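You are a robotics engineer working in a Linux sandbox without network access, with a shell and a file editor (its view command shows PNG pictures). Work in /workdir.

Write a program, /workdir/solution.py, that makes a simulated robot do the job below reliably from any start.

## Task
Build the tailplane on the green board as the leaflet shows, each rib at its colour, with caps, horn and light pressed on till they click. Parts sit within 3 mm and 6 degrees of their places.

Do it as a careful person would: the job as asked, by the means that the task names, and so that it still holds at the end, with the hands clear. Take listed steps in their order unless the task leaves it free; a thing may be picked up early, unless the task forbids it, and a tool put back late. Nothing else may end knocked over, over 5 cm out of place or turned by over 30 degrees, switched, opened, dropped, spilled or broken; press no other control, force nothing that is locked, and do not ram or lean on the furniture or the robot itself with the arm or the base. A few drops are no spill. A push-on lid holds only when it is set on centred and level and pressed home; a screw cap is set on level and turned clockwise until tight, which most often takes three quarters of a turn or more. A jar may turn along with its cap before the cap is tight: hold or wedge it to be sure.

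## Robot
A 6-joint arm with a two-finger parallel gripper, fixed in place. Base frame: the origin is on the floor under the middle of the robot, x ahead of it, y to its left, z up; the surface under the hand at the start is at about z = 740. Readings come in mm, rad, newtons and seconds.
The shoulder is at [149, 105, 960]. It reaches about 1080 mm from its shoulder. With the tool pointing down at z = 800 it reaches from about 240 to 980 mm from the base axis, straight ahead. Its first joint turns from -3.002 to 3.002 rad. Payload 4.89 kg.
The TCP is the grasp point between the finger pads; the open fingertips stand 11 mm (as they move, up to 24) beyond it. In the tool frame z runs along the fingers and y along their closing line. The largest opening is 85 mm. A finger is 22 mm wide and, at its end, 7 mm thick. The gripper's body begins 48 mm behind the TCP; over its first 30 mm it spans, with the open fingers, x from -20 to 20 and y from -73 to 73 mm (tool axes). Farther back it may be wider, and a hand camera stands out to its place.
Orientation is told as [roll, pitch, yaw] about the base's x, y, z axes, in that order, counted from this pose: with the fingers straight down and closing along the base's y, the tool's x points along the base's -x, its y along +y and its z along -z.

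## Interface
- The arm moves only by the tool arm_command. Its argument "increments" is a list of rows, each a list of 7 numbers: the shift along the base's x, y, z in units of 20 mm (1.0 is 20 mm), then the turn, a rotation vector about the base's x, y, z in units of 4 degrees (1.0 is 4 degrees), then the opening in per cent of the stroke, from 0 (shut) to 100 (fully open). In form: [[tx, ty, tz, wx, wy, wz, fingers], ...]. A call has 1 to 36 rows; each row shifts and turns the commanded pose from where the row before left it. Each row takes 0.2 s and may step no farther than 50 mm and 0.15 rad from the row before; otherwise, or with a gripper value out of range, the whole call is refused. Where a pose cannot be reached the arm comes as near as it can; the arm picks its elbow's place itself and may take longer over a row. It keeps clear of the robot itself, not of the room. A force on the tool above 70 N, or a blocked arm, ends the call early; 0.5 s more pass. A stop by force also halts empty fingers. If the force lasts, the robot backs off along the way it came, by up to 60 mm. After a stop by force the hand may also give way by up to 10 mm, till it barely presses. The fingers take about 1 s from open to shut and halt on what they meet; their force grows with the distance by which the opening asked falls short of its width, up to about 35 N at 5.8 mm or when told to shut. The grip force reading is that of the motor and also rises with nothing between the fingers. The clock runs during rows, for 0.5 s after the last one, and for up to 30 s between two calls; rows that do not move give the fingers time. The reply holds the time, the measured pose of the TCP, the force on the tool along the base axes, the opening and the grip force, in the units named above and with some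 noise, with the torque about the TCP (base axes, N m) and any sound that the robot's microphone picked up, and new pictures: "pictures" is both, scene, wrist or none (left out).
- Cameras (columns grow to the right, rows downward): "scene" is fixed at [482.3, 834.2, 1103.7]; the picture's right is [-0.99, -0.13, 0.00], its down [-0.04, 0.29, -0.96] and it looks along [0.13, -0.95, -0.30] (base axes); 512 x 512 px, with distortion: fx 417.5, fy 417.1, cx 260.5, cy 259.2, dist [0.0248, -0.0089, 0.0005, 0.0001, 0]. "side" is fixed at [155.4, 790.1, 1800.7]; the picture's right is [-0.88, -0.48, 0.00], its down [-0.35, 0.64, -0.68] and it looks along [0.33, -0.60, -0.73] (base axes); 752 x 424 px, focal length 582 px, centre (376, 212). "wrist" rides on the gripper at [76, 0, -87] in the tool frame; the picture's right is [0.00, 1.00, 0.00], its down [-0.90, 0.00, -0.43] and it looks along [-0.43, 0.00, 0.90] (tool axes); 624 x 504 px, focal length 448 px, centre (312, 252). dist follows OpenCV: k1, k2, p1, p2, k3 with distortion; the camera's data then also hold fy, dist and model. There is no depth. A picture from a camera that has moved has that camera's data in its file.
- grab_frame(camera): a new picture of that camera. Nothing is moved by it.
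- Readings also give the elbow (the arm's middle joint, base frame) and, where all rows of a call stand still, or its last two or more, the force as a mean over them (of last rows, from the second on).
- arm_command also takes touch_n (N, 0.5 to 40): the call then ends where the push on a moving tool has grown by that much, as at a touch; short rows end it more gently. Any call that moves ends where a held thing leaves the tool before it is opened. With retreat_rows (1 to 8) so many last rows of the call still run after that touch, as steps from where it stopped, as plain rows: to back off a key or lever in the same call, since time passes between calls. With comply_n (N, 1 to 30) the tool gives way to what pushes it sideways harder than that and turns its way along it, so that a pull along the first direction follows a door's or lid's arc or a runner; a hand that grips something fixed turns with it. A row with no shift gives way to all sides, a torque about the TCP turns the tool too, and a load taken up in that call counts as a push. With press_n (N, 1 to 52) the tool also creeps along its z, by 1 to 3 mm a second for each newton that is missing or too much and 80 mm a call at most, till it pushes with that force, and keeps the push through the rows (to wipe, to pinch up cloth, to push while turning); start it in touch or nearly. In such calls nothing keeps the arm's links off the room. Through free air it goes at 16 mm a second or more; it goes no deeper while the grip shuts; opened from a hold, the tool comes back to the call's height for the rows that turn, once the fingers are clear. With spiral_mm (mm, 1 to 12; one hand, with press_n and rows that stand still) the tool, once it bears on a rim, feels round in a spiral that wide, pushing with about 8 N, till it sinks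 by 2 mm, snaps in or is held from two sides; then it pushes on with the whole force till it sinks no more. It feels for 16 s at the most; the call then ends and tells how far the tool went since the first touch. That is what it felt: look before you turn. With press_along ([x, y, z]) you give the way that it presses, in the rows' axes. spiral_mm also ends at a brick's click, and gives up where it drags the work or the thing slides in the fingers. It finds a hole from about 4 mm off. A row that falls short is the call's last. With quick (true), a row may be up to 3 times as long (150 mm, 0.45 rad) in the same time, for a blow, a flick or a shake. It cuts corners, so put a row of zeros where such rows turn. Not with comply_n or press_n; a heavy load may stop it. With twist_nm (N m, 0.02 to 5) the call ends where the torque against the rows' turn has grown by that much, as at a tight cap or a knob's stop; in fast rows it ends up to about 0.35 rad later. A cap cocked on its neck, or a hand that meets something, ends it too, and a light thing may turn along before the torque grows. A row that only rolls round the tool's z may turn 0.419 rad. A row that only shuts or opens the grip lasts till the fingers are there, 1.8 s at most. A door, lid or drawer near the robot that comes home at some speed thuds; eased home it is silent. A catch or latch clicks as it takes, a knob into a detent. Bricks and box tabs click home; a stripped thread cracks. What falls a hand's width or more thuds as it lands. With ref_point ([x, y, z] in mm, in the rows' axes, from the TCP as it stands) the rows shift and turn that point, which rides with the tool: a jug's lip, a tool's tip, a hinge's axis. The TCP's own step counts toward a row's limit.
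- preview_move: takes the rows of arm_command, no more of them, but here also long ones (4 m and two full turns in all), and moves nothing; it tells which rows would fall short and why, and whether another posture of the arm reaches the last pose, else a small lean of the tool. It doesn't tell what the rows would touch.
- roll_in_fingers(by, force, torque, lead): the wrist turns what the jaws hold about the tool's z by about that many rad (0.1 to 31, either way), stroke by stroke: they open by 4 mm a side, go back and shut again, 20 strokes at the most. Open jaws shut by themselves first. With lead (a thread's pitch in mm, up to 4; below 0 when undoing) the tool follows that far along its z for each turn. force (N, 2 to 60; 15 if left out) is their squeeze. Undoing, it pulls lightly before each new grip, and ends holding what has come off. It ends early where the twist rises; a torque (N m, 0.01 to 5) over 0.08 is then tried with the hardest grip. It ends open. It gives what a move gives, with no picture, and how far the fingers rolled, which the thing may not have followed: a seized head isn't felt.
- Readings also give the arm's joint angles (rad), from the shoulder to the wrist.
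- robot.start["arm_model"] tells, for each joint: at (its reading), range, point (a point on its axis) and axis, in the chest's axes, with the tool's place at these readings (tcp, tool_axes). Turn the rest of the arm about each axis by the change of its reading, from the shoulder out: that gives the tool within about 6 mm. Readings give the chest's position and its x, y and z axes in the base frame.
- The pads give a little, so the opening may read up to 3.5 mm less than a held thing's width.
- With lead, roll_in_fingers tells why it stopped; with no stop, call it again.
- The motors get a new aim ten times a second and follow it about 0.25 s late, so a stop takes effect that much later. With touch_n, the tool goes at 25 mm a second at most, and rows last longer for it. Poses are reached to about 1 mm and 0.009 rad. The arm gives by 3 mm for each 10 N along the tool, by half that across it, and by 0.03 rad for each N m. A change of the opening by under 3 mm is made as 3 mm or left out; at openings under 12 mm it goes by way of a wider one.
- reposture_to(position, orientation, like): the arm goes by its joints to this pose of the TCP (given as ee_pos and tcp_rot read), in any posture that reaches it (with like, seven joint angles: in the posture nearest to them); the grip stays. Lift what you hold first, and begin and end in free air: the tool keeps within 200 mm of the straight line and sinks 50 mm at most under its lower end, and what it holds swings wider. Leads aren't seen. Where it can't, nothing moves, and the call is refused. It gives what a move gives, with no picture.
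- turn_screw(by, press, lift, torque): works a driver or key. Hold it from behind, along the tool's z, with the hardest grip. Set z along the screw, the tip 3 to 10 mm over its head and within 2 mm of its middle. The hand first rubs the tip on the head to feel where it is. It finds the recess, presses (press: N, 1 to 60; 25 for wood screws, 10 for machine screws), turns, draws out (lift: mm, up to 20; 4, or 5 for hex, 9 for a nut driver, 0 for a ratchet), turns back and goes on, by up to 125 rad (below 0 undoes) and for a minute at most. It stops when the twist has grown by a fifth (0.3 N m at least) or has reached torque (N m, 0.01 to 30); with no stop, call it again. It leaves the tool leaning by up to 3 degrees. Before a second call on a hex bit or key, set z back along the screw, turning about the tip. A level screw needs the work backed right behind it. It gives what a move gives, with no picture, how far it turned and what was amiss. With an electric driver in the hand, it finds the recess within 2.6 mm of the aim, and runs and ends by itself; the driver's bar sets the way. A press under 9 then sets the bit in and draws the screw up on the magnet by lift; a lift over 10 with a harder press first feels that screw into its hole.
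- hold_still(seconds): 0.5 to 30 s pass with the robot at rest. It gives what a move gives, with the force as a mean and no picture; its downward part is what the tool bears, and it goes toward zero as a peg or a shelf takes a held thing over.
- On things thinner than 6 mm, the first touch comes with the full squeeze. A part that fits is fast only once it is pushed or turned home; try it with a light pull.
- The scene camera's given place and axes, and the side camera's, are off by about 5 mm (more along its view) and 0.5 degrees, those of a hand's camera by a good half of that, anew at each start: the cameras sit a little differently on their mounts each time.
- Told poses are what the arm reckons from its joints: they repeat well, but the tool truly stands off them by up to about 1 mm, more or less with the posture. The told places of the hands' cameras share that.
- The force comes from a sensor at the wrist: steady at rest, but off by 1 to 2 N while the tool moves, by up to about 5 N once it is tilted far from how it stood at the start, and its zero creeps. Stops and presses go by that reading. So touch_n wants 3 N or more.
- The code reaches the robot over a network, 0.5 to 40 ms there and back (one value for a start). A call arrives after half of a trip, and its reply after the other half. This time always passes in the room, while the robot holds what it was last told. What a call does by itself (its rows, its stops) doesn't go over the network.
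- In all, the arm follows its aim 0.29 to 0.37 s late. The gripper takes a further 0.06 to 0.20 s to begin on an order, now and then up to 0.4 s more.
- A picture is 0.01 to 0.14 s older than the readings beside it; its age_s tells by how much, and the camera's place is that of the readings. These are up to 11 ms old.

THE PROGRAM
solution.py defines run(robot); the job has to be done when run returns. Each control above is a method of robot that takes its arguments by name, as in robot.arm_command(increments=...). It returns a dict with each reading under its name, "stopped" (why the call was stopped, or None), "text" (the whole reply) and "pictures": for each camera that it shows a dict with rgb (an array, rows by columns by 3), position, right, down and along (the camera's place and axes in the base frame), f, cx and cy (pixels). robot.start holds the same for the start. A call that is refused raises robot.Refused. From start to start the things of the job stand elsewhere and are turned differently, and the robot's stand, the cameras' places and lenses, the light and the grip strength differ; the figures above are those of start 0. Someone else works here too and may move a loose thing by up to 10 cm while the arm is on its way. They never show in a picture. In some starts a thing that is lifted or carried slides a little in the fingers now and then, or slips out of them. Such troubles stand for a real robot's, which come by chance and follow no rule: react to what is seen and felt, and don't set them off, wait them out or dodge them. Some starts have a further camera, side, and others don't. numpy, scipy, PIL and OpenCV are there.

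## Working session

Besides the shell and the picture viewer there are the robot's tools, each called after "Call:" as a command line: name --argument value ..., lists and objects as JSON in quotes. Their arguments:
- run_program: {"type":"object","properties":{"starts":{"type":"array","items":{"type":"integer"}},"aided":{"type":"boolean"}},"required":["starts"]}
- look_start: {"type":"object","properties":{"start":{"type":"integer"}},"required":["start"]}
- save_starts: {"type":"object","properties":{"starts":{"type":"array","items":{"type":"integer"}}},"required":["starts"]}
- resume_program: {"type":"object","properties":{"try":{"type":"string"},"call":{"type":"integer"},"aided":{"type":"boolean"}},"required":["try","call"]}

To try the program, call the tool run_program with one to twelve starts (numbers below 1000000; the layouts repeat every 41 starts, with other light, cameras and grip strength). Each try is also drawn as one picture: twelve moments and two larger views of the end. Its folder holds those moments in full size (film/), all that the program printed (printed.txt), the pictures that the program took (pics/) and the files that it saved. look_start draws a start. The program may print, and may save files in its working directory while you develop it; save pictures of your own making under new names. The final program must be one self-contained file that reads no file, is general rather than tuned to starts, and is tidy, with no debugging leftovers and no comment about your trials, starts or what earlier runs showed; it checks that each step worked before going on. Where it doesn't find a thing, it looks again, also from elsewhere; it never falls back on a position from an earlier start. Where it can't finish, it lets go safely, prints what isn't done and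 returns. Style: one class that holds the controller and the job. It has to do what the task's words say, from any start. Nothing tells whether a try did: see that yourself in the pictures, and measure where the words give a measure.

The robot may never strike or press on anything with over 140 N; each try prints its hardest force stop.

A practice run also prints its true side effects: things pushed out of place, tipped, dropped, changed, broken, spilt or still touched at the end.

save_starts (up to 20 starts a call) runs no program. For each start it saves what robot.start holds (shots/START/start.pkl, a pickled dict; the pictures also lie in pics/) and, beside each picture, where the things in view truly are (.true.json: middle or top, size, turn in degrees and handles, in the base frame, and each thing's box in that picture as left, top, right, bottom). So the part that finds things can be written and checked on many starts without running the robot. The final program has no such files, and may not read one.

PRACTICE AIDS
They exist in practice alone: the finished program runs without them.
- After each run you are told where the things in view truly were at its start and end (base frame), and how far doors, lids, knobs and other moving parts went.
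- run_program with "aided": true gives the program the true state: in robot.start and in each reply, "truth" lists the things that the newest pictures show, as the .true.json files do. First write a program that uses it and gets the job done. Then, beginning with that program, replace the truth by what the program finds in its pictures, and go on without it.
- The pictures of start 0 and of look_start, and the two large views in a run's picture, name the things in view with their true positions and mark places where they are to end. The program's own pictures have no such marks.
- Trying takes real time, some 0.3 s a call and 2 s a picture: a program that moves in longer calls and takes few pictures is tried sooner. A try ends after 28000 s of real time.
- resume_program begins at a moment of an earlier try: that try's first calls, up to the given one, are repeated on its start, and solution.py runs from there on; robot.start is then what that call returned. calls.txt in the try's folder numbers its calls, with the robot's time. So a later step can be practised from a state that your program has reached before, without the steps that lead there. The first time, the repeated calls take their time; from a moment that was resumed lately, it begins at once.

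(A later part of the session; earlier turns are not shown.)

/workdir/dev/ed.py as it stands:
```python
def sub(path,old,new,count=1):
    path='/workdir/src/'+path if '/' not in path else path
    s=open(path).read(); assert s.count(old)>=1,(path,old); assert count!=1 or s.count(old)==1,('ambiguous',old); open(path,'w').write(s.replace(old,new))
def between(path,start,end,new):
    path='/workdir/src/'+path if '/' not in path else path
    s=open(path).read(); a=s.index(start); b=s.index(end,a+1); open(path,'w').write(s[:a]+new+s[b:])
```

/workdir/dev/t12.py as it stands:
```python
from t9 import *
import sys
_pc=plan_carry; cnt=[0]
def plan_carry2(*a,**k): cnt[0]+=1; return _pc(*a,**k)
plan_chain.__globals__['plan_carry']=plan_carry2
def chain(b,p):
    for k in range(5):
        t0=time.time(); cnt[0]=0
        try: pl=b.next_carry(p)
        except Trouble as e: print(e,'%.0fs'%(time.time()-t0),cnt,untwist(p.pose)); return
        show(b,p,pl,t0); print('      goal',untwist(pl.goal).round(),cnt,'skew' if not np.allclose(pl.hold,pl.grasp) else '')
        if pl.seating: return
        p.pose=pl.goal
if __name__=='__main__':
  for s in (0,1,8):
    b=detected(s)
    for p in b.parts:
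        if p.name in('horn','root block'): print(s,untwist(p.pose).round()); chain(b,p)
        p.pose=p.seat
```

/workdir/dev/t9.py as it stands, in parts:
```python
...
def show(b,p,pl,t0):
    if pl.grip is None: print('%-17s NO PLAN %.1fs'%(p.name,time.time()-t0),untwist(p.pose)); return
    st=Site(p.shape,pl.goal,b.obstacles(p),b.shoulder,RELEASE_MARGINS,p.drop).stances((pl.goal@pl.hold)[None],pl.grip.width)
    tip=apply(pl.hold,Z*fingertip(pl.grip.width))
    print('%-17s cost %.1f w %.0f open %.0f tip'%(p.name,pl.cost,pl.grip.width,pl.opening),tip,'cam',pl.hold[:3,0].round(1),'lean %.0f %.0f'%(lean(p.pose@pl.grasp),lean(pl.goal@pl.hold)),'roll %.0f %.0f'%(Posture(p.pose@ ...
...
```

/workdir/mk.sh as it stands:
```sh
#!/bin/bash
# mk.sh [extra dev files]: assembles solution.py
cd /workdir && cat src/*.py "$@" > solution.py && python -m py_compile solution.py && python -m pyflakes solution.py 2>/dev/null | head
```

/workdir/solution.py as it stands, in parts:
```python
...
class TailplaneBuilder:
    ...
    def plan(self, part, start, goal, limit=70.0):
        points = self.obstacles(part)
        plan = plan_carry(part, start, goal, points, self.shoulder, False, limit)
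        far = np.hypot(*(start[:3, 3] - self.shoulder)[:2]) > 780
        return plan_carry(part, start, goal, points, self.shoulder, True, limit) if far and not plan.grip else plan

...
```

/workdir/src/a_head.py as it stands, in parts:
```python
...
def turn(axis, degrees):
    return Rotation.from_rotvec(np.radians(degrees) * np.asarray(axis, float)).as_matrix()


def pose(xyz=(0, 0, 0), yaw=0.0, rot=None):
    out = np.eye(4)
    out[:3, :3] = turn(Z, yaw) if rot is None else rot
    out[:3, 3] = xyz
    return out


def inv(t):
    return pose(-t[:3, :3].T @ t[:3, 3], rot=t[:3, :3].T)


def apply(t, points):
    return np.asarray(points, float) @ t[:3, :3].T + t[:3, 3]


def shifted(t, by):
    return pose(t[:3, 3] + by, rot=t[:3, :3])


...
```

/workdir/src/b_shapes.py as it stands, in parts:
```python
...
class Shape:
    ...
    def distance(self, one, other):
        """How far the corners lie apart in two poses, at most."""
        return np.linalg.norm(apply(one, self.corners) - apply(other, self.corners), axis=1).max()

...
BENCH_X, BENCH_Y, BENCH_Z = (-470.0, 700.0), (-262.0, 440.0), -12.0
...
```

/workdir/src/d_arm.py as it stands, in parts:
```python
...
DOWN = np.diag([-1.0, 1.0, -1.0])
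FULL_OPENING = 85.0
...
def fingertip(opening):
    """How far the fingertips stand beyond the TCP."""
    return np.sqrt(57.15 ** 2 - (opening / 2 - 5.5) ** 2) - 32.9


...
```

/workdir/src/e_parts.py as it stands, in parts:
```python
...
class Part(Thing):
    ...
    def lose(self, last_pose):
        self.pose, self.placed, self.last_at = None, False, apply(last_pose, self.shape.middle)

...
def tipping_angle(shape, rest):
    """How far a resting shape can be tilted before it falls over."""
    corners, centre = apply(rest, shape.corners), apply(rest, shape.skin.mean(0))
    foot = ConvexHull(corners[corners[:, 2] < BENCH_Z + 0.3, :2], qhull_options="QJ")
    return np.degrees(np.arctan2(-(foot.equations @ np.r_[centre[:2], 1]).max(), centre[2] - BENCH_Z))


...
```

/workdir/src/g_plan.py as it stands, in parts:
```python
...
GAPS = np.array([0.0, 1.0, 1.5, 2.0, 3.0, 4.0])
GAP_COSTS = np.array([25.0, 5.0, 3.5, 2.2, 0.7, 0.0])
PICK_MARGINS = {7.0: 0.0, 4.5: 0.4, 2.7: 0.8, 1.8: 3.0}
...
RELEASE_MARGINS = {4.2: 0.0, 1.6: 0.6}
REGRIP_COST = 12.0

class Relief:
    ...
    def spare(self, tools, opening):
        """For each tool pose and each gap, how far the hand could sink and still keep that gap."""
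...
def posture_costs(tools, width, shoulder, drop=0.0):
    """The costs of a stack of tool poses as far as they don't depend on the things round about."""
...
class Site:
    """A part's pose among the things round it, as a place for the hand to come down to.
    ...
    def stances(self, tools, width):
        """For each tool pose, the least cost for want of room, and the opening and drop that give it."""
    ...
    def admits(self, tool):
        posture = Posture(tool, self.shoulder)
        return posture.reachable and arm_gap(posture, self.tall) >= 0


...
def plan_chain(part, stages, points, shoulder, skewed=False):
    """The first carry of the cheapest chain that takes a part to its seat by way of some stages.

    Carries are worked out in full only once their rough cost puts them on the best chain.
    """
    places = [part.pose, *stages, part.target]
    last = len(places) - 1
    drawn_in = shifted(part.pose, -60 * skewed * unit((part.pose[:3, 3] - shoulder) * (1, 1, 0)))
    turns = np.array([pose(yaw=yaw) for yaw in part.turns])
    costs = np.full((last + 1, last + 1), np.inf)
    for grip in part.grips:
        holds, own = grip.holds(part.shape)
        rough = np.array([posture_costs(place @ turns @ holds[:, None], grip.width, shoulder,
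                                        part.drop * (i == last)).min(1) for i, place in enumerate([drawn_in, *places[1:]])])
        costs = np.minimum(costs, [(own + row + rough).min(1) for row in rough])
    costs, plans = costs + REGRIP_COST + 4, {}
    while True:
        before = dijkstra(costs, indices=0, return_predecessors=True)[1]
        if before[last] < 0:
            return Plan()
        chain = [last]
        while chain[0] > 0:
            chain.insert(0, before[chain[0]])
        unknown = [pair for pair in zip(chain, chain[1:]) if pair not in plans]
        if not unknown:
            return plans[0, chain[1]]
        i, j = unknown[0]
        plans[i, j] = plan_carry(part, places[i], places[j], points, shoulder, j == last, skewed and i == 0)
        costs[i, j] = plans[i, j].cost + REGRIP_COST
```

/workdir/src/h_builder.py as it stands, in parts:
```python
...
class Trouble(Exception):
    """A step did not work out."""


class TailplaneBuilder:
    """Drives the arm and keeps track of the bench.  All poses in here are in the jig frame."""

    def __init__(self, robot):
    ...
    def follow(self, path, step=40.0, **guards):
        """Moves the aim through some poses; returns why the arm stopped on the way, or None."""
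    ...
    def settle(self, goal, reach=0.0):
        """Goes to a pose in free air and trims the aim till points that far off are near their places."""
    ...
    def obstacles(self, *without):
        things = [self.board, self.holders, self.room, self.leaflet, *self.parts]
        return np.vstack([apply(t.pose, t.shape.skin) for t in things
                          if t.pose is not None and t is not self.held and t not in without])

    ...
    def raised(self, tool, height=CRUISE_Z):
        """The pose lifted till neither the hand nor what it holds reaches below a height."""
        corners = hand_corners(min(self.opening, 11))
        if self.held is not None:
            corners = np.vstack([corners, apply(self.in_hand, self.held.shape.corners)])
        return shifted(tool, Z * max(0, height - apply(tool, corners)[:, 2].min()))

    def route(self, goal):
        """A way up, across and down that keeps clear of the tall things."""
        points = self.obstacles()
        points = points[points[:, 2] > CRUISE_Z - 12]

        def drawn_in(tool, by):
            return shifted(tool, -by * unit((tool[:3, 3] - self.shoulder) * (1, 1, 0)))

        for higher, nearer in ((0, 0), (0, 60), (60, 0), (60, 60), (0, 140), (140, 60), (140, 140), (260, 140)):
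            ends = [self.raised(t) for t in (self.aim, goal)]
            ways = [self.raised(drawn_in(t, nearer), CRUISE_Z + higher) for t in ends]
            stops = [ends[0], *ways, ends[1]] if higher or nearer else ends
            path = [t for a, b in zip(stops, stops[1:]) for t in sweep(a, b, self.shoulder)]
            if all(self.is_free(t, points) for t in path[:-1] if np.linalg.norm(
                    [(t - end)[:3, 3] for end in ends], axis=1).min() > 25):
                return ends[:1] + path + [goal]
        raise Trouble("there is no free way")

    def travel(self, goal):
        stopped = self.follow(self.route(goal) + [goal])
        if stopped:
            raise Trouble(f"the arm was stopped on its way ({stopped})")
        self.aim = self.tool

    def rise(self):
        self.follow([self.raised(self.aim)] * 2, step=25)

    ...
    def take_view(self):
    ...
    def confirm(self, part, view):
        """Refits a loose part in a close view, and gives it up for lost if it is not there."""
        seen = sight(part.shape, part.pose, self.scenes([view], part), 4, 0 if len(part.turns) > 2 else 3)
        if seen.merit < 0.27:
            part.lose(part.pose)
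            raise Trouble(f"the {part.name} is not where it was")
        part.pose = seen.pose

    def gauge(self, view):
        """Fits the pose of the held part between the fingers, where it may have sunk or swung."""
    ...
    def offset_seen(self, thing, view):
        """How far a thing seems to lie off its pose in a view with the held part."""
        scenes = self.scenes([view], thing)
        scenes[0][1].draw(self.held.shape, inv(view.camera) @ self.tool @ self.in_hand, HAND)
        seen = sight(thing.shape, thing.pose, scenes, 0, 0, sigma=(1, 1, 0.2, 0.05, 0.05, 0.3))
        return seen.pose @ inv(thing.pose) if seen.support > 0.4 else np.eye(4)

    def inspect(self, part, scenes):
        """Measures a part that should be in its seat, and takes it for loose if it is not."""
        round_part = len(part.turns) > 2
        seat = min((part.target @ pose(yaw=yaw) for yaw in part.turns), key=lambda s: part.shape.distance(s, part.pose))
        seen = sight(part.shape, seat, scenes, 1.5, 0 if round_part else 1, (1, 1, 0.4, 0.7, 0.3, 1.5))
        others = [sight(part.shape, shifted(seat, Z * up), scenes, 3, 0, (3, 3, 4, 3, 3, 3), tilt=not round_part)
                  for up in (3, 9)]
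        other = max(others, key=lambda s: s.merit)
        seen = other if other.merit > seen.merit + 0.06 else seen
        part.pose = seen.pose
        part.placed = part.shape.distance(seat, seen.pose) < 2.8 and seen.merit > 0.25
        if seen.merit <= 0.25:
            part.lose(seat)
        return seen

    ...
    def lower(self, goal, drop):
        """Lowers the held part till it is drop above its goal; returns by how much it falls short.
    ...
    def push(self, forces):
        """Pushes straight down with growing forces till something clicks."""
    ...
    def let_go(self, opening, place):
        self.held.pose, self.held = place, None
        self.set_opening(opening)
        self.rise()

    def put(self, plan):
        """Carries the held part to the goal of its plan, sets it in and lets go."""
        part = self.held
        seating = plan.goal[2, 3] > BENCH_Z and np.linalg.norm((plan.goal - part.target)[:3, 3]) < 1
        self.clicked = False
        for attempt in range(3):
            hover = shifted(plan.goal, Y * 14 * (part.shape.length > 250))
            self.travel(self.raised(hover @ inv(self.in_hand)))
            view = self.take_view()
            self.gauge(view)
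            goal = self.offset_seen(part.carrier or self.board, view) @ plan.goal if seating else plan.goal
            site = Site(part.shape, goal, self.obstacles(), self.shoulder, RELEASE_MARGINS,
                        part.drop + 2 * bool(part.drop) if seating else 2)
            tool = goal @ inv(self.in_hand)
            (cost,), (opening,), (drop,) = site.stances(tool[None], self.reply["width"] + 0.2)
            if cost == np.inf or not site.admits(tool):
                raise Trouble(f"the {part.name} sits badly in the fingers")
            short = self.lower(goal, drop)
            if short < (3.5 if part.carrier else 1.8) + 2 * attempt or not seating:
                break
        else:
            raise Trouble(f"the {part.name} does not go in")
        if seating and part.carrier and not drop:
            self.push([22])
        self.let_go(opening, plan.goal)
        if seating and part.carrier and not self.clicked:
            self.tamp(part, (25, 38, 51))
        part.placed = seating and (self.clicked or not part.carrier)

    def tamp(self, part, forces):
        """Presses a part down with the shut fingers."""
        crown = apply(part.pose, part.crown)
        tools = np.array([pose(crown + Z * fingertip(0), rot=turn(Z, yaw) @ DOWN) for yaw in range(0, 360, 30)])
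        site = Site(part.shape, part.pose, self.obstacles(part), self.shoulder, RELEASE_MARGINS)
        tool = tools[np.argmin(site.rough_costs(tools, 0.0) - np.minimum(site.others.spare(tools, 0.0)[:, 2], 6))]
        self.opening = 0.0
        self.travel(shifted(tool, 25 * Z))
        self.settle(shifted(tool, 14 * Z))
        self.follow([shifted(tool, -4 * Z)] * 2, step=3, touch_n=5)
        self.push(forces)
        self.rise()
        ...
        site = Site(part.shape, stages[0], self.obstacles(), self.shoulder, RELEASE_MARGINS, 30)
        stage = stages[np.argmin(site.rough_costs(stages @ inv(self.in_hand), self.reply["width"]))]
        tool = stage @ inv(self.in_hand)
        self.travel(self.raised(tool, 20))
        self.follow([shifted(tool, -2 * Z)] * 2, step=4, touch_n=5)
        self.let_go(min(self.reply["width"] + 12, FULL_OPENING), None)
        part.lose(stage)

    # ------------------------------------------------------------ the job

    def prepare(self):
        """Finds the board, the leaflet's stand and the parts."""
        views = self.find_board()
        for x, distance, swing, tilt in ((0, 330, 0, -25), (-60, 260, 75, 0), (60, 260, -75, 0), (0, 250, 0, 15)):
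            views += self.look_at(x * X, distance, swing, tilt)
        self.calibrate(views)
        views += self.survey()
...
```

```bash
cd /workdir/dev; python - <<'EOF'
from ed import *
sub('g_plan.py','-60 * skewed','-150 * skewed')
sub('g_plan.py','''    costs, plans = costs + REGRIP_COST + 4, {}
''','''    spots = np.array([apply(place, part.shape.middle) for place in places])
    shaky = [0, *(100 / tipping_angle(part.shape, stage) for stage in stages), 0]
    tolls = REGRIP_COST + 0.01 * np.linalg.norm(spots - spots[:, None], axis=-1) + shaky
    costs, plans = costs + tolls + 4, {}
''')
sub('g_plan.py','costs[i, j] = plans[i, j].cost + REGRIP_COST','costs[i, j] = plans[i, j].cost + tolls[i, j]')
sub('g_plan.py','REGRIP_COST = 12.0','REGRIP_COST = 9.0')
between('h_builder.py','    def put(self','    # ------------------------------------------------------------ the job','''    def put(self, plan):
        """Carries the held part to the goal of its plan, sets it in and lets go."""
        part = self.held
        self.clicked = False
        site = Site(part.shape, plan.goal, self.obstacles(), self.shoulder, RELEASE_MARGINS,
                    part.drop + 2 * bool(part.drop) if plan.seating else 2)
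        for attempt in range(3):
            hover = shifted(plan.goal, Y * 14 * (part.shape.length > 250))
            self.travel(self.raised(hover @ inv(self.in_hand)))
            view = self.take_view()
            self.gauge(view)
            off_centre = apply(self.in_hand, plan.hold[:3, 3])[1]
            tool = plan.goal @ inv(self.in_hand) @ pose(Y * off_centre)
            (cost,), (opening,), (drop,) = site.stances(tool[None], plan.grip.width)
            if cost == np.inf or not site.admits(tool):
                raise Trouble(f"the {part.name} sits badly in the fingers")
            goal = self.offset_seen(part.carrier or self.board, view) @ plan.goal if plan.seating else plan.goal
            short = self.lower(goal, drop)
            if short < (3.5 if part.carrier else 1.8) + 2 * attempt or not plan.seating:
                break
        else:
            raise Trouble(f"the {part.name} does not go in")
        pressed = plan.seating and part.carrier is not None
        if pressed and not drop:
            self.push([22])
        self.let_go(opening + self.reply["width"] - plan.grip.width, plan.goal)
        if pressed and not self.clicked:
            self.tamp(part, (25, 38, 51))
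        part.placed = self.clicked if pressed else plan.seating

    def tamp(self, part, forces):
        """Presses a part down with the shut fingers."""
        crown = apply(part.pose, part.crown)
        tools = np.array([pose(crown + Z * fingertip(0), rot=turn(Z, yaw) @ DOWN) for yaw in range(0, 360, 30)])
        site = Site(part.shape, part.pose, self.obstacles(part), self.shoulder, RELEASE_MARGINS)
        room = np.minimum(site.others.spare(tools, 0.0)[:, 3], 6)
        tool = tools[np.argmin(posture_costs(tools, 0.0, self.shoulder) - room)]
        self.opening = 0.0
        self.travel(shifted(tool, 25 * Z))
        self.settle(shifted(tool, 14 * Z))
        self.follow([shifted(tool, -4 * Z)] * 2, step=3, touch_n=5)
        self.push(forces)
        self.rise()

    def set_aside(self):
        """Puts the held part down on the bare bench, or else where the hand is."""
        part, width = self.held, self.reply["width"]
        self.rise()
        stages = [stage @ pose(yaw=yaw) for stage in self.stages(part) for yaw in part.turns]
        tools = np.reshape(stages, (-1, 4, 4)) @ inv(self.in_hand)
        costs = posture_costs(tools, width, self.shoulder, 30) + 0.01 * np.linalg.norm((tools - self.tool)[:, :3, 3], axis=1)
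        for tool in tools[np.argsort(costs)[:np.isfinite(costs).sum()]]:
            with contextlib.suppress(NoWay):
                self.travel(self.raised(tool, 20))
                break
        self.follow([shifted(self.aim, -Z * (self.aim[2, 3] - BENCH_Z))], step=4, touch_n=5)
        self.let_go(min(width + 12, FULL_OPENING), self.tool @ self.in_hand)
        part.lose(part.pose)

''')
sub('h_builder.py','''    """A step did not work out."""
''','''    """A step did not work out."""


class NoWay(Trouble):
    """The arm has no free way to a pose."""
''')
sub('h_builder.py','raise Trouble("there is no free way")','raise NoWay("there is no free way")')
sub('h_builder.py','''        part.pose = seen.pose
        part.placed = part.shape.distance(seat, seen.pose) < 2.8 and seen.merit > 0.25
''','''        part.placed = part.shape.distance(seat, seen.pose) < 2.8 and seen.merit > 0.25
        part.pose = seat if part.placed and part.shape.distance(seat, seen.pose) < 1.5 else seen.pose
''')
sub('/workdir/dev/t9.py','st=Site(p.shape,pl.goal,b.obstacles(p),b.shoulder,RELEASE_MARGINS,p.drop)','st=Site(p.shape,pl.goal,b.obstacles(p),b.shoulder,RELEASE_MARGINS,p.drop*pl.seating)')
EOF
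python t12.py | cut -c1-200; cd ..; ./mk.sh dev/dbg.py
```

```text
0 [-324.  167.  -12.    0.   -0. -100.]
root block        cost 11.3 w 20 open 34 tip [20.   0.  23.5] cam [-1.  0.  0.] lean 0 0 roll -164 -7 rel 23 drop 7.0 c 7.6  0.9s
      goal [-151.    0.    6.    0.    0.   90.] [1] 
0 [ 309. -189.   -3.  101.  -21.  -17.]
horn              cost 13.0 w 15 open 24 tip [  0.   -8.  -13.5] cam [0.  0.2 1. ] lean 2 2 roll -30 126 rel 23 drop 0.0 c 0.0  14.1s
      goal [ 238. -224.   -3.    0.  140.  113.] [40] 
horn              cost 22.5 w 24 open 38 tip [0.  4.  0.7] cam [ 0.   0.8 -0.6] lean 62 40 roll -20 46 rel 32 drop 0.0 c 0.0  1.6s
      goal [ 214. -226.   -3.    0.    0.   90.] [4] 
horn              cost 0.5 w 6 open 20 tip [ 0.   0.  10.5] cam [-1.  0.  0.] lean 0 0 roll -52 -19 rel 14 drop 0.0 c 0.0  0.2s
      goal [-51. -87.  28.   0.   0.  90.] [1] 
1 [-329.   38.  -12.    0.    0.   89.]
root block        cost 9.1 w 20 open 34 tip [20.   0.  23.5] cam [-1.  0.  0.] lean 0 0 roll 20 6 rel 23 drop 7.0 c 7.6  1.0s
      goal [-151.    0.    6.    0.    0.   90.] [1] 
1 [ 421. -182.   -3.   84.   69.   56.]
horn              cost 4.6 w 24 open 38 tip [ 0.  -4.   3.7] cam [ 0.  -0.2 -1. ] lean 2 2 roll 50 -38 rel 32 drop 0.0 c 0.0  12.6s
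      goal [ 238. -224.   -3.    0.  140.  113.] [40] 
horn              cost 22.5 w 24 open 38 tip [0.  4.  0.7] cam [ 0.   0.8 -0.6] lean 62 40 roll -13 70 rel 32 drop 0.0 c 0.0  1.8s
      goal [ 214. -226.   -3.    0.    0.   90.] [4] 
horn              cost 0.4 w 6 open 20 tip [ 0.   0.  10.5] cam [-1.  0.  0.] lean 0 0 roll -36 -2 rel 14 drop 0.0 c 0.0  0.2s
      goal [-51. -87.  28.   0.   0.  90.] [1] 
8 [-322.  206.  -12.   -0.    0. -152.]
root block        cost 14.7 w 20 open 52 tip [55.   0.  17.5] cam [-0.9  0.   0.5] lean 36 30 roll -116 -67 rel 28 drop 0.0 c 0.0  4.2s
      goal [-262. -226.  -12.    0.    0.  180.] [6] skew
root block        cost 9.3 w 20 open 34 tip [20.   0.  23.5] cam [-1.  0.  0.] lean 0 0 roll -85 -6 rel 23 drop 7.0 c 7.6  0.4s
      goal [-151.    0.    6.    0.    0.   90.] [1] 
8 [ 295. -215.   -3.   82.   71.   58.]
horn              cost 58.1 w 24 open 38 tip [0.  0.  9.7] cam [-0.  -0.3  0.9] lean 32 70 roll -141 -75 rel 32 drop 5.0 c 27.5  14.0s
      goal [-51. -87.  28.   0.   0.  90.] [36] 
```

```bash
cd /workdir/dev; python - <<'EOF'
from ed import *
sub('g_plan.py','GAP_COSTS = np.array([25.0,','GAP_COSTS = np.array([100.0,')
EOF
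cd ..; ./mk.sh dev/dbg.py
```

```text
(no output)
```

Call:
run_program --starts '[0,2,8]'

```text
start 0: the program ran to its end; ended at 1378 s after 583 calls; force stops 0; side effects: none; picture: runs/014_start0/film.png
truly, at the start (base frame, mm): main spar middle [495.0, -100.0, 758.0], turned -90.0 degrees; hinge spar middle [539.0, -100.0, 758.0], turned -90.0 degrees; red rib middle [576.0, 254.0, 761.0], turned -90.0 degrees; yellow rib middle [574.0, 143.0, 761.0], turned -90.0 degrees; green rib middle [571.0, 328.0, 761.0], turned -90.0 degrees; blue rib middle [569.0, 217.0, 761.0], turned -90.0 degrees; black rib middle [566.0, 291.0, 761.0], turned -90.0 degrees; white rib middle [564.0, 180.0, 761.0], turned -90.0 degrees; root block middle [845.0, 229.0, 757.0], turned 80.0 degrees; tip block middle [789.0, 313.0, 760.0], turned -81.0 degrees; hinge bracket middle [703.0, 205.0, 754.0], turned -73.0 degrees; hinge bracket middle [820.0, 139.0, 754.0], turned -97.0 degrees; elevator middle [667.0, -510.0, 746.0], turned 1.0 degrees; stringer middle [707.0, -336.0, 745.0], turned 10.0 degrees; stringer middle [702.0, -396.0, 745.0], turned -2.0 degrees; leading edge rod middle [690.0, -431.0, 750.0], turned 0.0 degrees
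truly, at the end (base frame, mm): main spar middle [512.0, -105.0, 760.0], turned -89.0 degrees; hinge spar middle [539.0, -100.0, 758.0], turned -90.0 degrees; red rib middle [576.0, 254.0, 761.0], turned -90.0 degrees; yellow rib middle [574.0, 143.0, 761.0], turned -90.0 degrees; green rib middle [571.0, 328.0, 761.0], turned -90.0 degrees; blue rib middle [569.0, 217.0, 761.0], turned -90.0 degrees; black rib middle [566.0, 291.0, 761.0], turned -90.0 degrees; white rib middle [564.0, 180.0, 761.0], turned -90.0 degrees; root block middle [845.0, 229.0, 757.0], turned 80.0 degrees; tip block middle [789.0, 313.0, 760.0], turned -81.0 degrees; hinge bracket middle [703.0, 205.0, 754.0], turned -73.0 degrees; hinge bracket middle [820.0, 139.0, 754.0], turned -97.0 degrees; elevator middle [667.0, -510.0, 746.0], turned 1.0 degrees; stringer middle [707.0, -336.0, 745.0], turned 10.0 degrees; stringer middle [702.0, -396.0, 745.0], turned -2.0 degrees; leading edge rod middle [690.0, -431.0, 750.0], turned 0.0 degrees
Trouble: the main spar slipped out of the fingers.
Trouble: the main spar is nowhere to be seen.
Trouble: the main spar is nowhere to be seen.
Trouble: the main spar is nowhere to be seen.
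Trouble: the main spar is nowhere to be seen.
Trouble: the fingers met something beside the hinge spar.
Trouble: the fingers met something beside the hinge spar.
Trouble: the fingers met something beside the hinge spar.
Trouble: the fingers met something beside the hinge spar.
Trouble: the fingers met something beside the hinge spar.
Trouble: the main spar is nowhere to be seen.
Trouble: the main spar is nowhere to be seen.
Trouble: the main spar is nowhere to be seen.
Trouble: the main spar is nowhere to be seen.
Trouble: the main spar is nowhere to be seen.
Trouble: the fingers met something beside the hinge spar.
Trouble: the fingers met something beside the hinge spar.
Trouble: the fingers met something beside the hinge spar.
Trouble: the fingers met something beside the hinge spar.
Trouble: the fingers met something beside the hinge spar.
Trouble: the main spar is nowhere to be seen.
Trouble: the main spar is nowhere to be seen.
Trouble: the main spar is nowhere to be seen.
Trouble: the main spar is nowhere to be seen.
Trouble: the main spar is nowhere to be seen.
Trouble: the fingers met something beside the hinge spar.
Trouble: the fingers met something beside the hinge spar.
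Trouble: the fingers met something beside the hinge spar.
Trouble: the fingers met something beside the hinge spar.
Trouble: the fingers met something beside the hinge spar.
Stopped: step 2 of the leaflet could not be finished.
Not in place: main spar, hinge spar, red rib, yellow rib, green rib, blue rib, black rib, white rib, root block, tip block, root bracket, tip bracket, elevator, root cap, tip cap, front stringer, rear stringer, leading edge rod, light, horn.

start 2: the program crashed; ended at 936 s after 440 calls; force stops 0; side effects: none; picture: runs/014_start2/film.png
truly, at the start (base frame, mm): main spar middle [545.0, -100.0, 758.0], turned -90.0 degrees; hinge spar middle [589.0, -100.0, 758.0], turned -90.0 degrees; red rib middle [626.0, 254.0, 761.0], turned -90.0 degrees; yellow rib middle [624.0, 143.0, 761.0], turned -90.0 degrees; green rib middle [621.0, 328.0, 761.0], turned -90.0 degrees; blue rib middle [619.0, 217.0, 761.0], turned -90.0 degrees; black rib middle [616.0, 291.0, 761.0], turned -90.0 degrees; white rib middle [614.0, 180.0, 761.0], turned -90.0 degrees; root block middle [874.0, 210.0, 757.0], turned -76.0 degrees; tip block middle [863.0, 317.0, 760.0], turned -84.0 degrees; hinge bracket middle [753.0, 203.0, 754.0], turned 177.0 degrees; hinge bracket middle [823.0, 125.0, 754.0], turned -100.0 degrees; elevator middle [784.0, -520.0, 746.0], turned 1.0 degrees; stringer middle [753.0, -352.0, 745.0], turned -168.0 degrees; stringer middle [773.0, -619.0, 745.0], turned -167.0 degrees; leading edge rod middle [746.0, -432.0, 750.0], turned 0.0 degrees
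truly, at the end (base frame, mm): main spar middle [790.0, -100.0, 766.0], turned -90.0 degrees; hinge spar middle [720.0, -99.0, 766.0], turned -90.0 degrees; red rib middle [783.0, 28.0, 775.0], turned -90.0 degrees; yellow rib middle [780.0, -23.0, 775.0], turned -90.0 degrees; green rib middle [777.0, -74.0, 775.0], turned -90.0 degrees; blue rib middle [774.0, -125.0, 775.0], turned -90.0 degrees; black rib middle [771.0, -176.0, 775.0], turned -90.0 degrees; white rib middle [768.0, -227.0, 775.0], turned -90.0 degrees; root block middle [784.0, 51.0, 775.0], turned -90.0 degrees; tip block middle [767.0, -266.0, 778.0], turned -90.0 degrees; hinge bracket middle [695.0, -201.0, 791.0], turned -90.0 degrees; hinge bracket middle [696.0, 10.0, 791.0], turned -73.0 degrees; elevator middle [672.0, -100.0, 778.0], turned -90.0 degrees; stringer middle [683.0, -108.0, 796.0], turned 89.0 degrees; stringer middle [791.0, -99.0, 787.0], turned 90.0 degrees; leading edge rod middle [841.0, -100.0, 772.0], turned -96.0 degrees
Trouble: the fingers met something beside the root cap.
Trouble: there is no way to grip the root cap.
Trouble: there is no way to grip the root cap.
Trouble: there is no way to grip the root cap.
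Traceback (most recent call last):
  File "solution.py", line 1919, in run
    try: _run(r)
         ~~~~^^^
  File "solution.py", line 1846, in run
    TailplaneBuilder(robot).run()
    ~~~~~~~~~~~~~~~~~~~~~~~~~~~^^
  File "solution.py", line 1837, in run
    self.build()
    ~~~~~~~~~~^^
  File "solution.py", line 1829, in build
    self.check(due)
    ~~~~~~~~~~^^^^^
  File "solution.py", line 1885, in g
    try: r=f(self,*a,**k)
           ~^^^^^^^^^^^^^
  File "solution.py", line 1624, in check
    self.inspect(part, self.scenes(views, part))
    ~~~~~~~~~~~~^^^^^^^^^^^^^^^^^^^^^^^^^^^^^^^^
  File "solution.py", line 1885, in g
    try: r=f(self,*a,**k)
           ~^^^^^^^^^^^^^
  File "solution.py", line 1606, in inspect
    seat = min((part.target @ pose(yaw=yaw) for yaw in part.turns), key=lambda s: part.shape.distance(s, part.pose))
  File "solution.py", line 1606, in <genexpr>
    seat = min((part.target @ pose(yaw=yaw) for yaw in part.turns), key=lambda s: part.shape.distance(s, part.pose))
                ^^^^^^^^^^^
  File "solution.py", line 866, in target
    return self.seat if self.carrier is None else self.carrier.pose @ inv(self.carrier.seat) @ self.seat
                                                  ~~~~~~~~~~~~~~~~~~^~~~~~~~~~~~~~~~~~~~~~~~
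ValueError: matmul: Input operand 0 does not have enough dimensions (has 0, gufunc core with signature (n?,k),(k,m?)->(n?,m?) requires 1)

start 8: the program ran to its end; ended at 1047 s after 447 calls; force stops 0; side effects: none; picture: runs/014_start8/film.png
truly, at the start (base frame, mm): main spar middle [645.0, -100.0, 758.0], turned -90.0 degrees; hinge spar middle [606.0, 117.0, 754.0], turned -91.0 degrees; red rib middle [726.0, 254.0, 761.0], turned -90.0 degrees; yellow rib middle [724.0, 143.0, 761.0], turned -90.0 degrees; green rib middle [721.0, 328.0, 761.0], turned -90.0 degrees; blue rib middle [719.0, 217.0, 761.0], turned -90.0 degrees; black rib middle [716.0, 291.0, 761.0], turned -90.0 degrees; white rib middle [714.0, 180.0, 761.0], turned -90.0 degrees; root block middle [1048.0, 246.0, 757.0], turned 28.0 degrees; tip block middle [886.0, 325.0, 760.0], turned 79.0 degrees; hinge bracket middle [915.0, 217.0, 754.0], turned 58.0 degrees; hinge bracket middle [868.0, 148.0, 754.0], turned -83.0 degrees; elevator middle [933.0, -553.0, 746.0], turned 174.0 degrees; stringer middle [847.0, -345.0, 745.0], turned 3.0 degrees; stringer middle [850.0, -395.0, 745.0], turned -2.0 degrees; leading edge rod middle [840.0, -431.0, 750.0], turned 0.0 degrees
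truly, at the end (base frame, mm): main spar middle [890.0, -100.0, 766.0], turned -90.0 degrees; hinge spar middle [820.0, -99.0, 766.0], turned -90.0 degrees; red rib middle [882.0, 28.0, 775.0], turned -90.0 degrees; yellow rib middle [879.0, -23.0, 775.0], turned -90.0 degrees; green rib middle [877.0, -74.0, 775.0], turned -90.0 degrees; blue rib middle [874.0, -125.0, 775.0], turned -90.0 degrees; black rib middle [871.0, -176.0, 775.0], turned -90.0 degrees; white rib middle [869.0, -227.0, 775.0], turned -90.0 degrees; root block middle [883.0, 51.0, 775.0], turned -90.0 degrees; tip block middle [867.0, -266.0, 778.0], turned -91.0 degrees; hinge bracket middle [793.0, -201.0, 776.0], turned -90.0 degrees; hinge bracket middle [793.0, 2.0, 776.0], turned -90.0 degrees; elevator middle [766.0, -99.0, 774.0], turned -90.0 degrees; stringer middle [847.0, -345.0, 745.0], turned 3.0 degrees; stringer middle [850.0, -395.0, 745.0], turned -2.0 degrees; leading edge rod middle [840.0, -431.0, 750.0], turned 0.0 degrees
Trouble: the fingers missed the tip bracket.
Trouble: the fingers missed the tip block.
Trouble: the tip block is nowhere to be seen.
Trouble: the tip block is nowhere to be seen.
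Trouble: the tip block is nowhere to be seen.
Trouble: the tip block is nowhere to be seen.
Trouble: the tip block is nowhere to be seen.
Trouble: there is no way to grip the tip block.
Trouble: there is no way to grip the tip block.
Trouble: there is no way to grip the tip block.
Trouble: there is no way to grip the tip block.
Stopped: step 6 of the leaflet could not be finished.
Not in place: tip block, root cap, tip cap, front stringer, rear stringer, leading edge rod, light, horn.
```

```bash
cd /workdir; sed -n 20,42p runs/014_start0/log.txt | cut -c1-220; sed -n 28,50p runs/014_start0/calls.txt | cut -c1-150
```

```text
   #29 locate horn              sup 0.83 col 1.00 [ 309.1 -189.1   -2.6  100.5  -21.3  -17.2] 4s
   #29 locate root block        sup 0.81 col 1.00 [-323.7  167.   -12.2    0.    -0.   -99.9] 2s
== main spar (after #29, t=50)
   plan cost 0.7 w 9 open 23 tip [ 0.  0. 13.] lean 0 0  goal [ 0. 35.  0.  0.  0.  0.] 1.0s
   #31 confirm sup 0.42 col 1.00 [ 0.1  0.3 -0.   0.   0.   0.2]
   #37 took w 8.6
      #38 {} tcp [  5.8 -93.1 118. ] F [-0.8  0.1  0.1] T [ -2. -16.   0.] w 0.0 stopped in row 6: the held thing left the tool; the commanded pose is now the measured one 
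   !! #38 follow: the main spar slipped out of the fingers
   !! #38 put: the main spar slipped out of the fingers
   find_again main spar [  5.9 -93.3  94.5]
   #45 locate main spar         sup 0.23 col 1.00 [   4.9 -175.8   -7.5   90.    -0.4   -0.4] 6s
   #63 locate main spar         sup 0.27 col 1.00 [   6.1 -175.9   -7.5   -0.9  126.9 -126.9] 9s
   !! #63 find_again: the main spar is nowhere to be seen
   find_again main spar [  5.9 -93.3  94.5]
   #70 locate main spar         sup 0.24 col 1.00 [   4.8 -178.8   -7.5   90.     0.6    0.6] 6s
   #88 locate main spar         sup 0.28 col 1.00 [   4.6 -176.7   -7.5   -1.1  126.8 -126.8] 9s
   !! #88 find_again: the main spar is nowhere to be seen
   find_again main spar [  5.9 -93.3  94.5]
   #95 locate main spar         sup 0.24 col 1.00 [  -1.8 -176.7   -7.4   90.    -0.1   -0.1] 6s
   #113 locate main spar         sup 0.25 col 1.00 [   5.  -176.4   -7.4   -1.1  126.8 -126.8] 9s
   !! #113 find_again: the main spar is nowhere to be seen
   find_again main spar [  5.9 -93.3  94.5]
   #120 locate main spar         sup 0.23 col 1.00 [  -1.3 -176.8   -7.5   -0.1 -127.2  127.2] 6s
28 49.5 s arm_command
29 49.5 s grab_frame
30 84.9 s arm_command
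31 85.0 s grab_frame
32 86.2 s arm_command
33 87.2 s arm_command
34 88.2 s arm_command
35 90.9 s arm_command
36 92.3 s arm_command
37 93.5 s arm_command
38 95.2 s arm_command
39 96.2 s arm_command
40 99.7 s arm_command
41 99.7 s grab_frame
42 104.8 s arm_command
43 104.8 s grab_frame
44 109.5 s arm_command
45 109.5 s grab_frame
46 122.2 s arm_command
47 122.2 s grab_frame
48 124.8 s arm_command
49 124.9 s grab_frame
50 127.5 s arm_command
```

View /workdir/runs/014_start0/film.png

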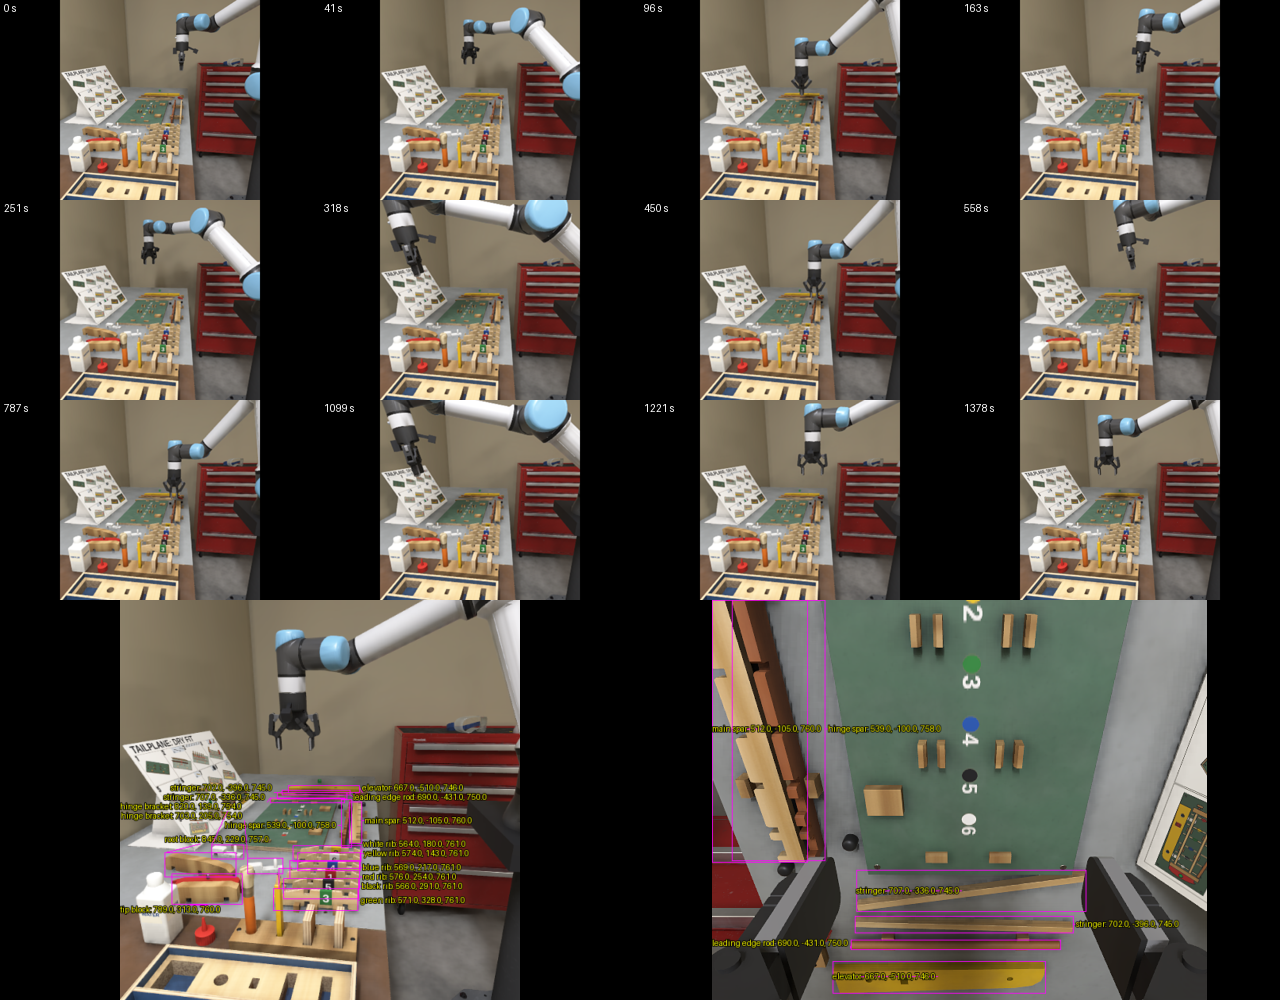

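```bash
cd /workdir; grep -n -A200 '== root block' runs/014_start2/log.txt | grep -v -e 'offset board' -e 'plan cost' -e ' took ' | cut -c1-170 | head -120
```

```text
105:== root block (after #170, t=336)
107-   #172 confirm sup 0.49 col 1.00 [ 0.4  0.   0.1  0.   0.  -0.1]
109-   #179 gauge sup 0.84 col 1.00 [-0.1  0.6 -0.1  0.   0.1 -0.1] +- [0.1 0.1 0.3 0.5 0.3 0.1] w 20.0 0.2s
111-      #182 {'touch_n': 9} tcp [-150.1   19.9   61.2] F [-1.4 -0.3 -0.4] T [  4. -21.   1.] w 20.0  
112-   lower drop 8 short 0.1 off [ 0.  -0.5  8.1  0.1  0.1  0.1]
113-== tip block (after #184, t=364)
115-   #186 confirm sup 0.80 col 1.00 [-0.4  0.2  0.1  0.   0.   0.1]
117-   #193 gauge sup 0.40 col 1.00 [-0.5  0.1  3.9 -0.2 -0.7  0.5] +- [0.1 0.1 0.3 0.5 0.2 0.1] w 50.9 0.5s
119-      #196 {'touch_n': 9} tcp [165.9   3.8  63.3] F [-1.3  0.8  0. ] T [-12. -20.   1.] w 50.9  
120-   lower drop 10 short -0.3 off [-0.3  0.5  9.7  0.   0.  -0. ]
121-   #204 inspect root block       sup 0.94 col 1.00 [ 0.3 -0.1  0.3  0.   0.2  0.2] 
122-   #204 inspect tip block        sup 0.81 col 1.00 [-0.2 -0.7  0.4  0.   1.1 -0.2] 
123-   check 4s
124-== root bracket (after #204, t=403)
126-   #206 confirm sup 0.85 col 1.00 [-0.1  0.4  0.  -0.  -0.   0. ]
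128-   #213 gauge sup 0.69 col 0.53 [ 0.4  0.3 -0.  -0.1  0.  -0.2] +- [0.2 0.2 0.3 0.3 0.3 0.3] w 32.0 0.2s
130-      #216 {'touch_n': 9} tcp [-105.3  -39.6   43.6] F [-1.5 -1.   5.4] T [  3. -17.   1.] w 32.0  
131-   lower drop 0 short 0.7 off [ 0.5  0.3  0.7  0.1 -0.1  0.2]
132-== tip bracket (after #218, t=431)
134-   #220 confirm sup 0.86 col 1.00 [-0.1  0.   0.  -0.   0.   0.1]
136-   #227 gauge sup 0.84 col 0.68 [-0.1  0.3 -0.1  0.  -0.   0. ] +- [0.2 0.1 0.3 0.3 0.3 0.2] w 32.0 0.3s
138-      #232 {'touch_n': 9} tcp [102.4 -40.   42.9] F [-1.2 -0.1  4. ] T [ -4. -17.   0.] w 32.0  
139-   lower drop 0 short 0.0 off [-0.2 -0.1  0.   0.1  0.   0.2]
140-   #240 inspect root bracket     sup 0.84 col 1.00 [ 0.5  0.2  0.1  0.  -0.   0.3] 
141-   #240 inspect tip bracket      sup 0.85 col 0.78 [-0.2  0.3  0.2 -0.  -0.  -0. ] 
142-   check 5s
143-== elevator (after #240, t=473)
145-   #242 confirm sup 0.62 col 1.00 [-0.2  0.2 -0.1 -0.  -0.  -0. ]
147-   #250 gauge sup 0.88 col 1.00 [ 0.3  0.7  0.2 -0.1  0.   0.1] +- [0.1 0.1 0.2 0.5 0.2 0.1] w 48.8 0.2s
149-      #253 {'touch_n': 9} tcp [  1.1 -86.4  41.1] F [-0.9  1.   2.9] T [-17.  -7.   1.] w 48.8  
150-   lower drop 0 short 0.3 off [ 0.4  0.5  0.3  0.1 -0.  -0. ]
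151-   #261 inspect elevator         sup 0.73 col 1.00 [ 1.   0.1  0.7  0.6 -0.2  0.1] 
152-   check 5s
153-== root cap (after #261, t=525)
155-   #263 confirm sup 0.94 col 1.00 [ 0.1 -0.  -0.  -0.  -0.   0. ]
157-   #270 gauge sup 0.39 col 1.00 [0.2 0.  0.6 0.  0.5 0. ] +- [0.7 0.3 1.  0.7 2.8 0.7] w 15.2 0.2s
158-   offset root bracket sup 0.72 col 0.62 [ 0.3  0.2  0.   0.  -0.   0. ]
159-      #273 {'touch_n': 9} tcp [-101.6  -84.3   57.1] F [-0.3 -1.1  5.6] T [-4. -5.  1.] w 15.2  
160-   lower drop 0 short 0.3 off [ 0.1  0.5  0.3  0.1 -0.1 -0. ]
161-      #274 {'press_n': 22} tcp [-101.3  -84.    55.7] F [-2.1 -5.1 21.1] T [ -4. -11.   0.] w 15.2  heard: snap
162-   #275 push [22] clicked True
163-== tip cap (after #277, t=558)
165-   #279 confirm sup 0.94 col 1.00 [-0.2 -0.2 -0.  -0.  -0.   0. ]
167-   #286 gauge sup 0.49 col 1.00 [ 0.1  0.1 -0.  -0.   0.  -0. ] +- [0.3 0.2 0.4 0.5 0.3 0.7] w 15.7 0.2s
168-   offset tip bracket sup 0.86 col 0.80 [-0.4 -0.1 -0.  -0.   0.   0. ]
169-      #291 {'touch_n': 9} tcp [101.5 -85.4  57.5] F [-1.  -0.6  7.7] T [-4. -6.  1.] w 15.7  
170-   lower drop 0 short 1.0 off [-0.2 -0.3  1.  -0.  -0.1 -0.1]
171-      #292 {'press_n': 22} tcp [101.9 -84.9  57.3] F [-1.2 -1.2 20.4] T [ -6. -10.   0.] w 15.7  
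172-   #293 push [22] clicked False
173-      #300 {'touch_n': 5} tcp [102.3 -85.4  67. ] F [-0.1  0.3  2.1] T [-5. -3.  1.] w 0.0 stopped in row 8: touch 
174-      #301 {'press_n': 25} tcp [102.9 -84.9  66.1] F [-2.8 -4.  25. ] T [-20.   0.   0.] w 0.0  
175-      #302 {'press_n': 38} tcp [103.2 -84.9  65.1] F [-2.4 -7.4 38. ] T [-26.   5.   2.] w 0.0  heard: snap
176-   #303 push (25, 38, 51) clicked True
177-   #304 tamp (25, 38, 51) clicked True
178-   #310 inspect root cap         sup 0.63 col 0.59 [ 0.8  0.3 -0.  -0.  -0.   0. ] 
179-   #310 inspect tip cap          sup 0.70 col 0.85 [-0.1 -0.1 -0.   0.   0.   0. ] 
180-   check 6s
181-== front stringer (after #310, t=614)
183-   #312 confirm sup 0.51 col 1.00 [ 0. -0.  0.  0.  0.  0.]
185-   #320 gauge sup 0.65 col 1.00 [ 0.3  0.2 -0.   0.   0.  -0.1] +- [0.2 0.1 0.5 0.5 0.3 0.1] w 9.9 0.2s
187-      #324 {'touch_n': 9} tcp [-94.8  35.6  56.5] F [-1.3 -0.2  3. ] T [ -3. -27.   2.] w 9.9  
188-   lower drop 0 short -0.4 off [ 0.2 -0.2  0.3  0.1 -0.4 -0.2]
189-== rear stringer (after #326, t=655)
191-   #328 confirm sup 0.51 col 1.00 [-0.2 -0.1  0.  -0.   0.  -0.1]
193-   #335 gauge sup 0.70 col 1.00 [ 0.4  0.2  0.  -0.   0.  -0.1] +- [0.2 0.1 0.5 0.5 0.3 0.1] w 9.9 0.2s
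195-      #338 {'touch_n': 9} tcp [-95.2 -34.8  56.9] F [-1.  -0.4  5. ] T [ -8. -14.   0.] w 9.9  
196-   lower drop 0 short -0.2 off [-0.7 -0.1 -0.3 -0.1  0.1  0.1]
197-   #346 inspect front stringer   sup 0.73 col 1.00 [ 0.1  0.1  0.4  0.3 -0.1 -0.2] 
198-   #346 inspect rear stringer    sup 0.67 col 1.00 [-0.2  0.1  0.7  0.3 -0.1  0.1] 
199-   check 6s
200-== leading edge rod (after #346, t=702)
202-   #348 confirm sup 0.69 col 1.00 [ 0.2  1.8  0.  -0.  -0.   0. ]
204-   #356 gauge sup 0.71 col 1.00 [-0.8  0.5 -0.1 -0.   0.  -0.3] +- [0.3 0.1 0.5 0.5 0.3 0.1] w 11.5 0.2s
206-      #359 {'touch_n': 9} tcp [110.3  73.6  41.3] F [-0.3 -0.1  2.3] T [ 4. 14.  4.] w 11.5  
207-   lower drop 0 short 0.1 off [-0.1 -0.2  0.9  0.1  0.4  0. ]
208-   #367 inspect root cap         sup 0.72 col 0.54 [ 1.6  0.3  2.8  0.4 -0.5 -0. ] !! NOT PLACED
209-   #367 inspect leading edge rod sup 0.76 col 1.00 [-0.3  0.9  0.4  0.  -0.1  0. ] 
210-   check 7s
211-== root cap (after #367, t=757)
213-   #369 confirm sup 0.59 col 0.91 [-2.4  1.1 -0.  -0.  -0.  -0. ]
215-   #376 gauge sup 0.35 col 0.95 [ 0.3  0.1  3.9 -0.   0.3 -0. ] +- [0.7 0.3 1.  0.7 2.8 0.7] w 15.7 0.2s
216-   offset root bracket sup 0.10 col 0.00 [0. 0. 0. 0. 0. 0.]
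217-      #381 {'touch_n': 9} tcp [-102.2  -84.9   63.7] F [-1.  -0.2  0.7] T [ -2. -15.   0.] w 15.7 stopped in row 6: touch 
218-      #382 {} tcp [-102.3  -84.9   63.6] F [-1.2 -1.7  4.4] T [  2. -17.  -2.] w 15.7  
219-      #383 {'touch_n': 9} tcp [-102.2  -84.9   63.5] F [-1.7 -3.3 11.4] T [ -5. -22.  -3.] w 15.7  
220-      #384 {} tcp [-102.2  -84.9   63.3] F [-2.1 -4.2 16.2] T [-12. -19.  -4.] w 15.7  
221-      #385 {} tcp [-102.2  -84.9   63.3] F [-2.1 -5.4 21. ] T [-15. -17.  -4.] w 15.7  
222-      #386 {} tcp [-102.2  -85.    63.3] F [-0.1 -2.2 19.8] T [-11. -13.  -1.] w 15.7  
223-   lower drop 0 short 3.5 off [-0.4  0.4  3.5  0.4  0.1 -0.3]
224-      #387 {'press_n': 22} tcp [-102.3  -85.1   63.2] F [-0.3 -2.5 22.2] T [-10. -16.  -1.] w 15.7  
225-   #388 push [22] clicked False
226-      #393 {'touch_n': 5} tcp [-102.   -85.3   72.2] F [-0.6 -0.2  1.5] T [-1. -9.  2.] w 0.0 stopped in row 6: touch 
227-      #394 {'press_n': 25} tcp [-102.2  -86.3   71.2] F [ -1.4 -11.3  26.1] T [ -0. -13.   4.] w 0.0  
228-      #395 {'press_n': 38} tcp [-102.1  -86.5   70.9] F [ -2.  -14.8  37.3] T [ -0. -12.   4.] w 0.0  
229-      #396 {'press_n': 51} tcp [-102.   -86.4   70.7] F [ -2.7 -18.6  51.6] T [  3. -11.   4.] w 0.0  
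230-   #397 push (25, 38, 51) clicked False
231-   #398 tamp (25, 38, 51) clicked False
232-== root cap (after #398, t=811)
234-   #400 confirm sup 0.86 col 1.00 [-0.2  4.   0.  -0.  -0.  -0. ]
236-   #402 confirm sup 0.86 col 1.00 [-0.  -0.3  0.  -0.  -0.   0. ]
237-      #406 {'touch_n': 7} tcp [-102.1  -80.5   74.3] F [-0.6 -1.   1.8] T [ 3. -8.  1.] w 30.1 stopped in row 7: touch 
238-   !! #406 take: the fingers met something beside the root cap
239-   find_again root cap [-102.2  -81.3   35.8]
240-   #413 locate root cap          sup 0.31 col 1.00 [  1.1  -2.4   3.3  -0.1 170.1  -8.3] 1s
241-   #431 locate root cap          sup 0.45 col 1.00 [112.5  71.2  -4.2  89.5  11.7 -11.8] 3s
242-== root cap (after #431, t=865)
243-   !! #431 next_carry: there is no way to grip the root cap
244-   !! #431 take: there is no way to grip the root cap
245-== root cap (after #432, t=886)
246-   !! #432 next_carry: there is no way to grip the root cap
247-   !! #432 take: there is no way to grip the root cap
248-== root cap (after #433, t=904)
249-   !! #433 next_carry: there is no way to grip the root cap
250-   !! #433 take: there is no way to grip the root cap
251-   #440 inspect root bracket     sup 0.19 col 0.00 [-0.1  0.2  0.   0.   0.  -0. ] !! NOT PLACED
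252-   #440 inspect tip bracket      sup 0.24 col 0.47 [ 1.6  3.8 10.3 -0.1 -0.3 -0.4] !! NOT PLACED
253-   #440 inspect elevator         sup 0.22 col 1.00 [-0.5  1.3 -0.   0.1  0.  -0.5] !! NOT PLACED
254-Traceback (most recent call last):
255-  File "solution.py", line 1919, in run
256-    try: _run(r)
```

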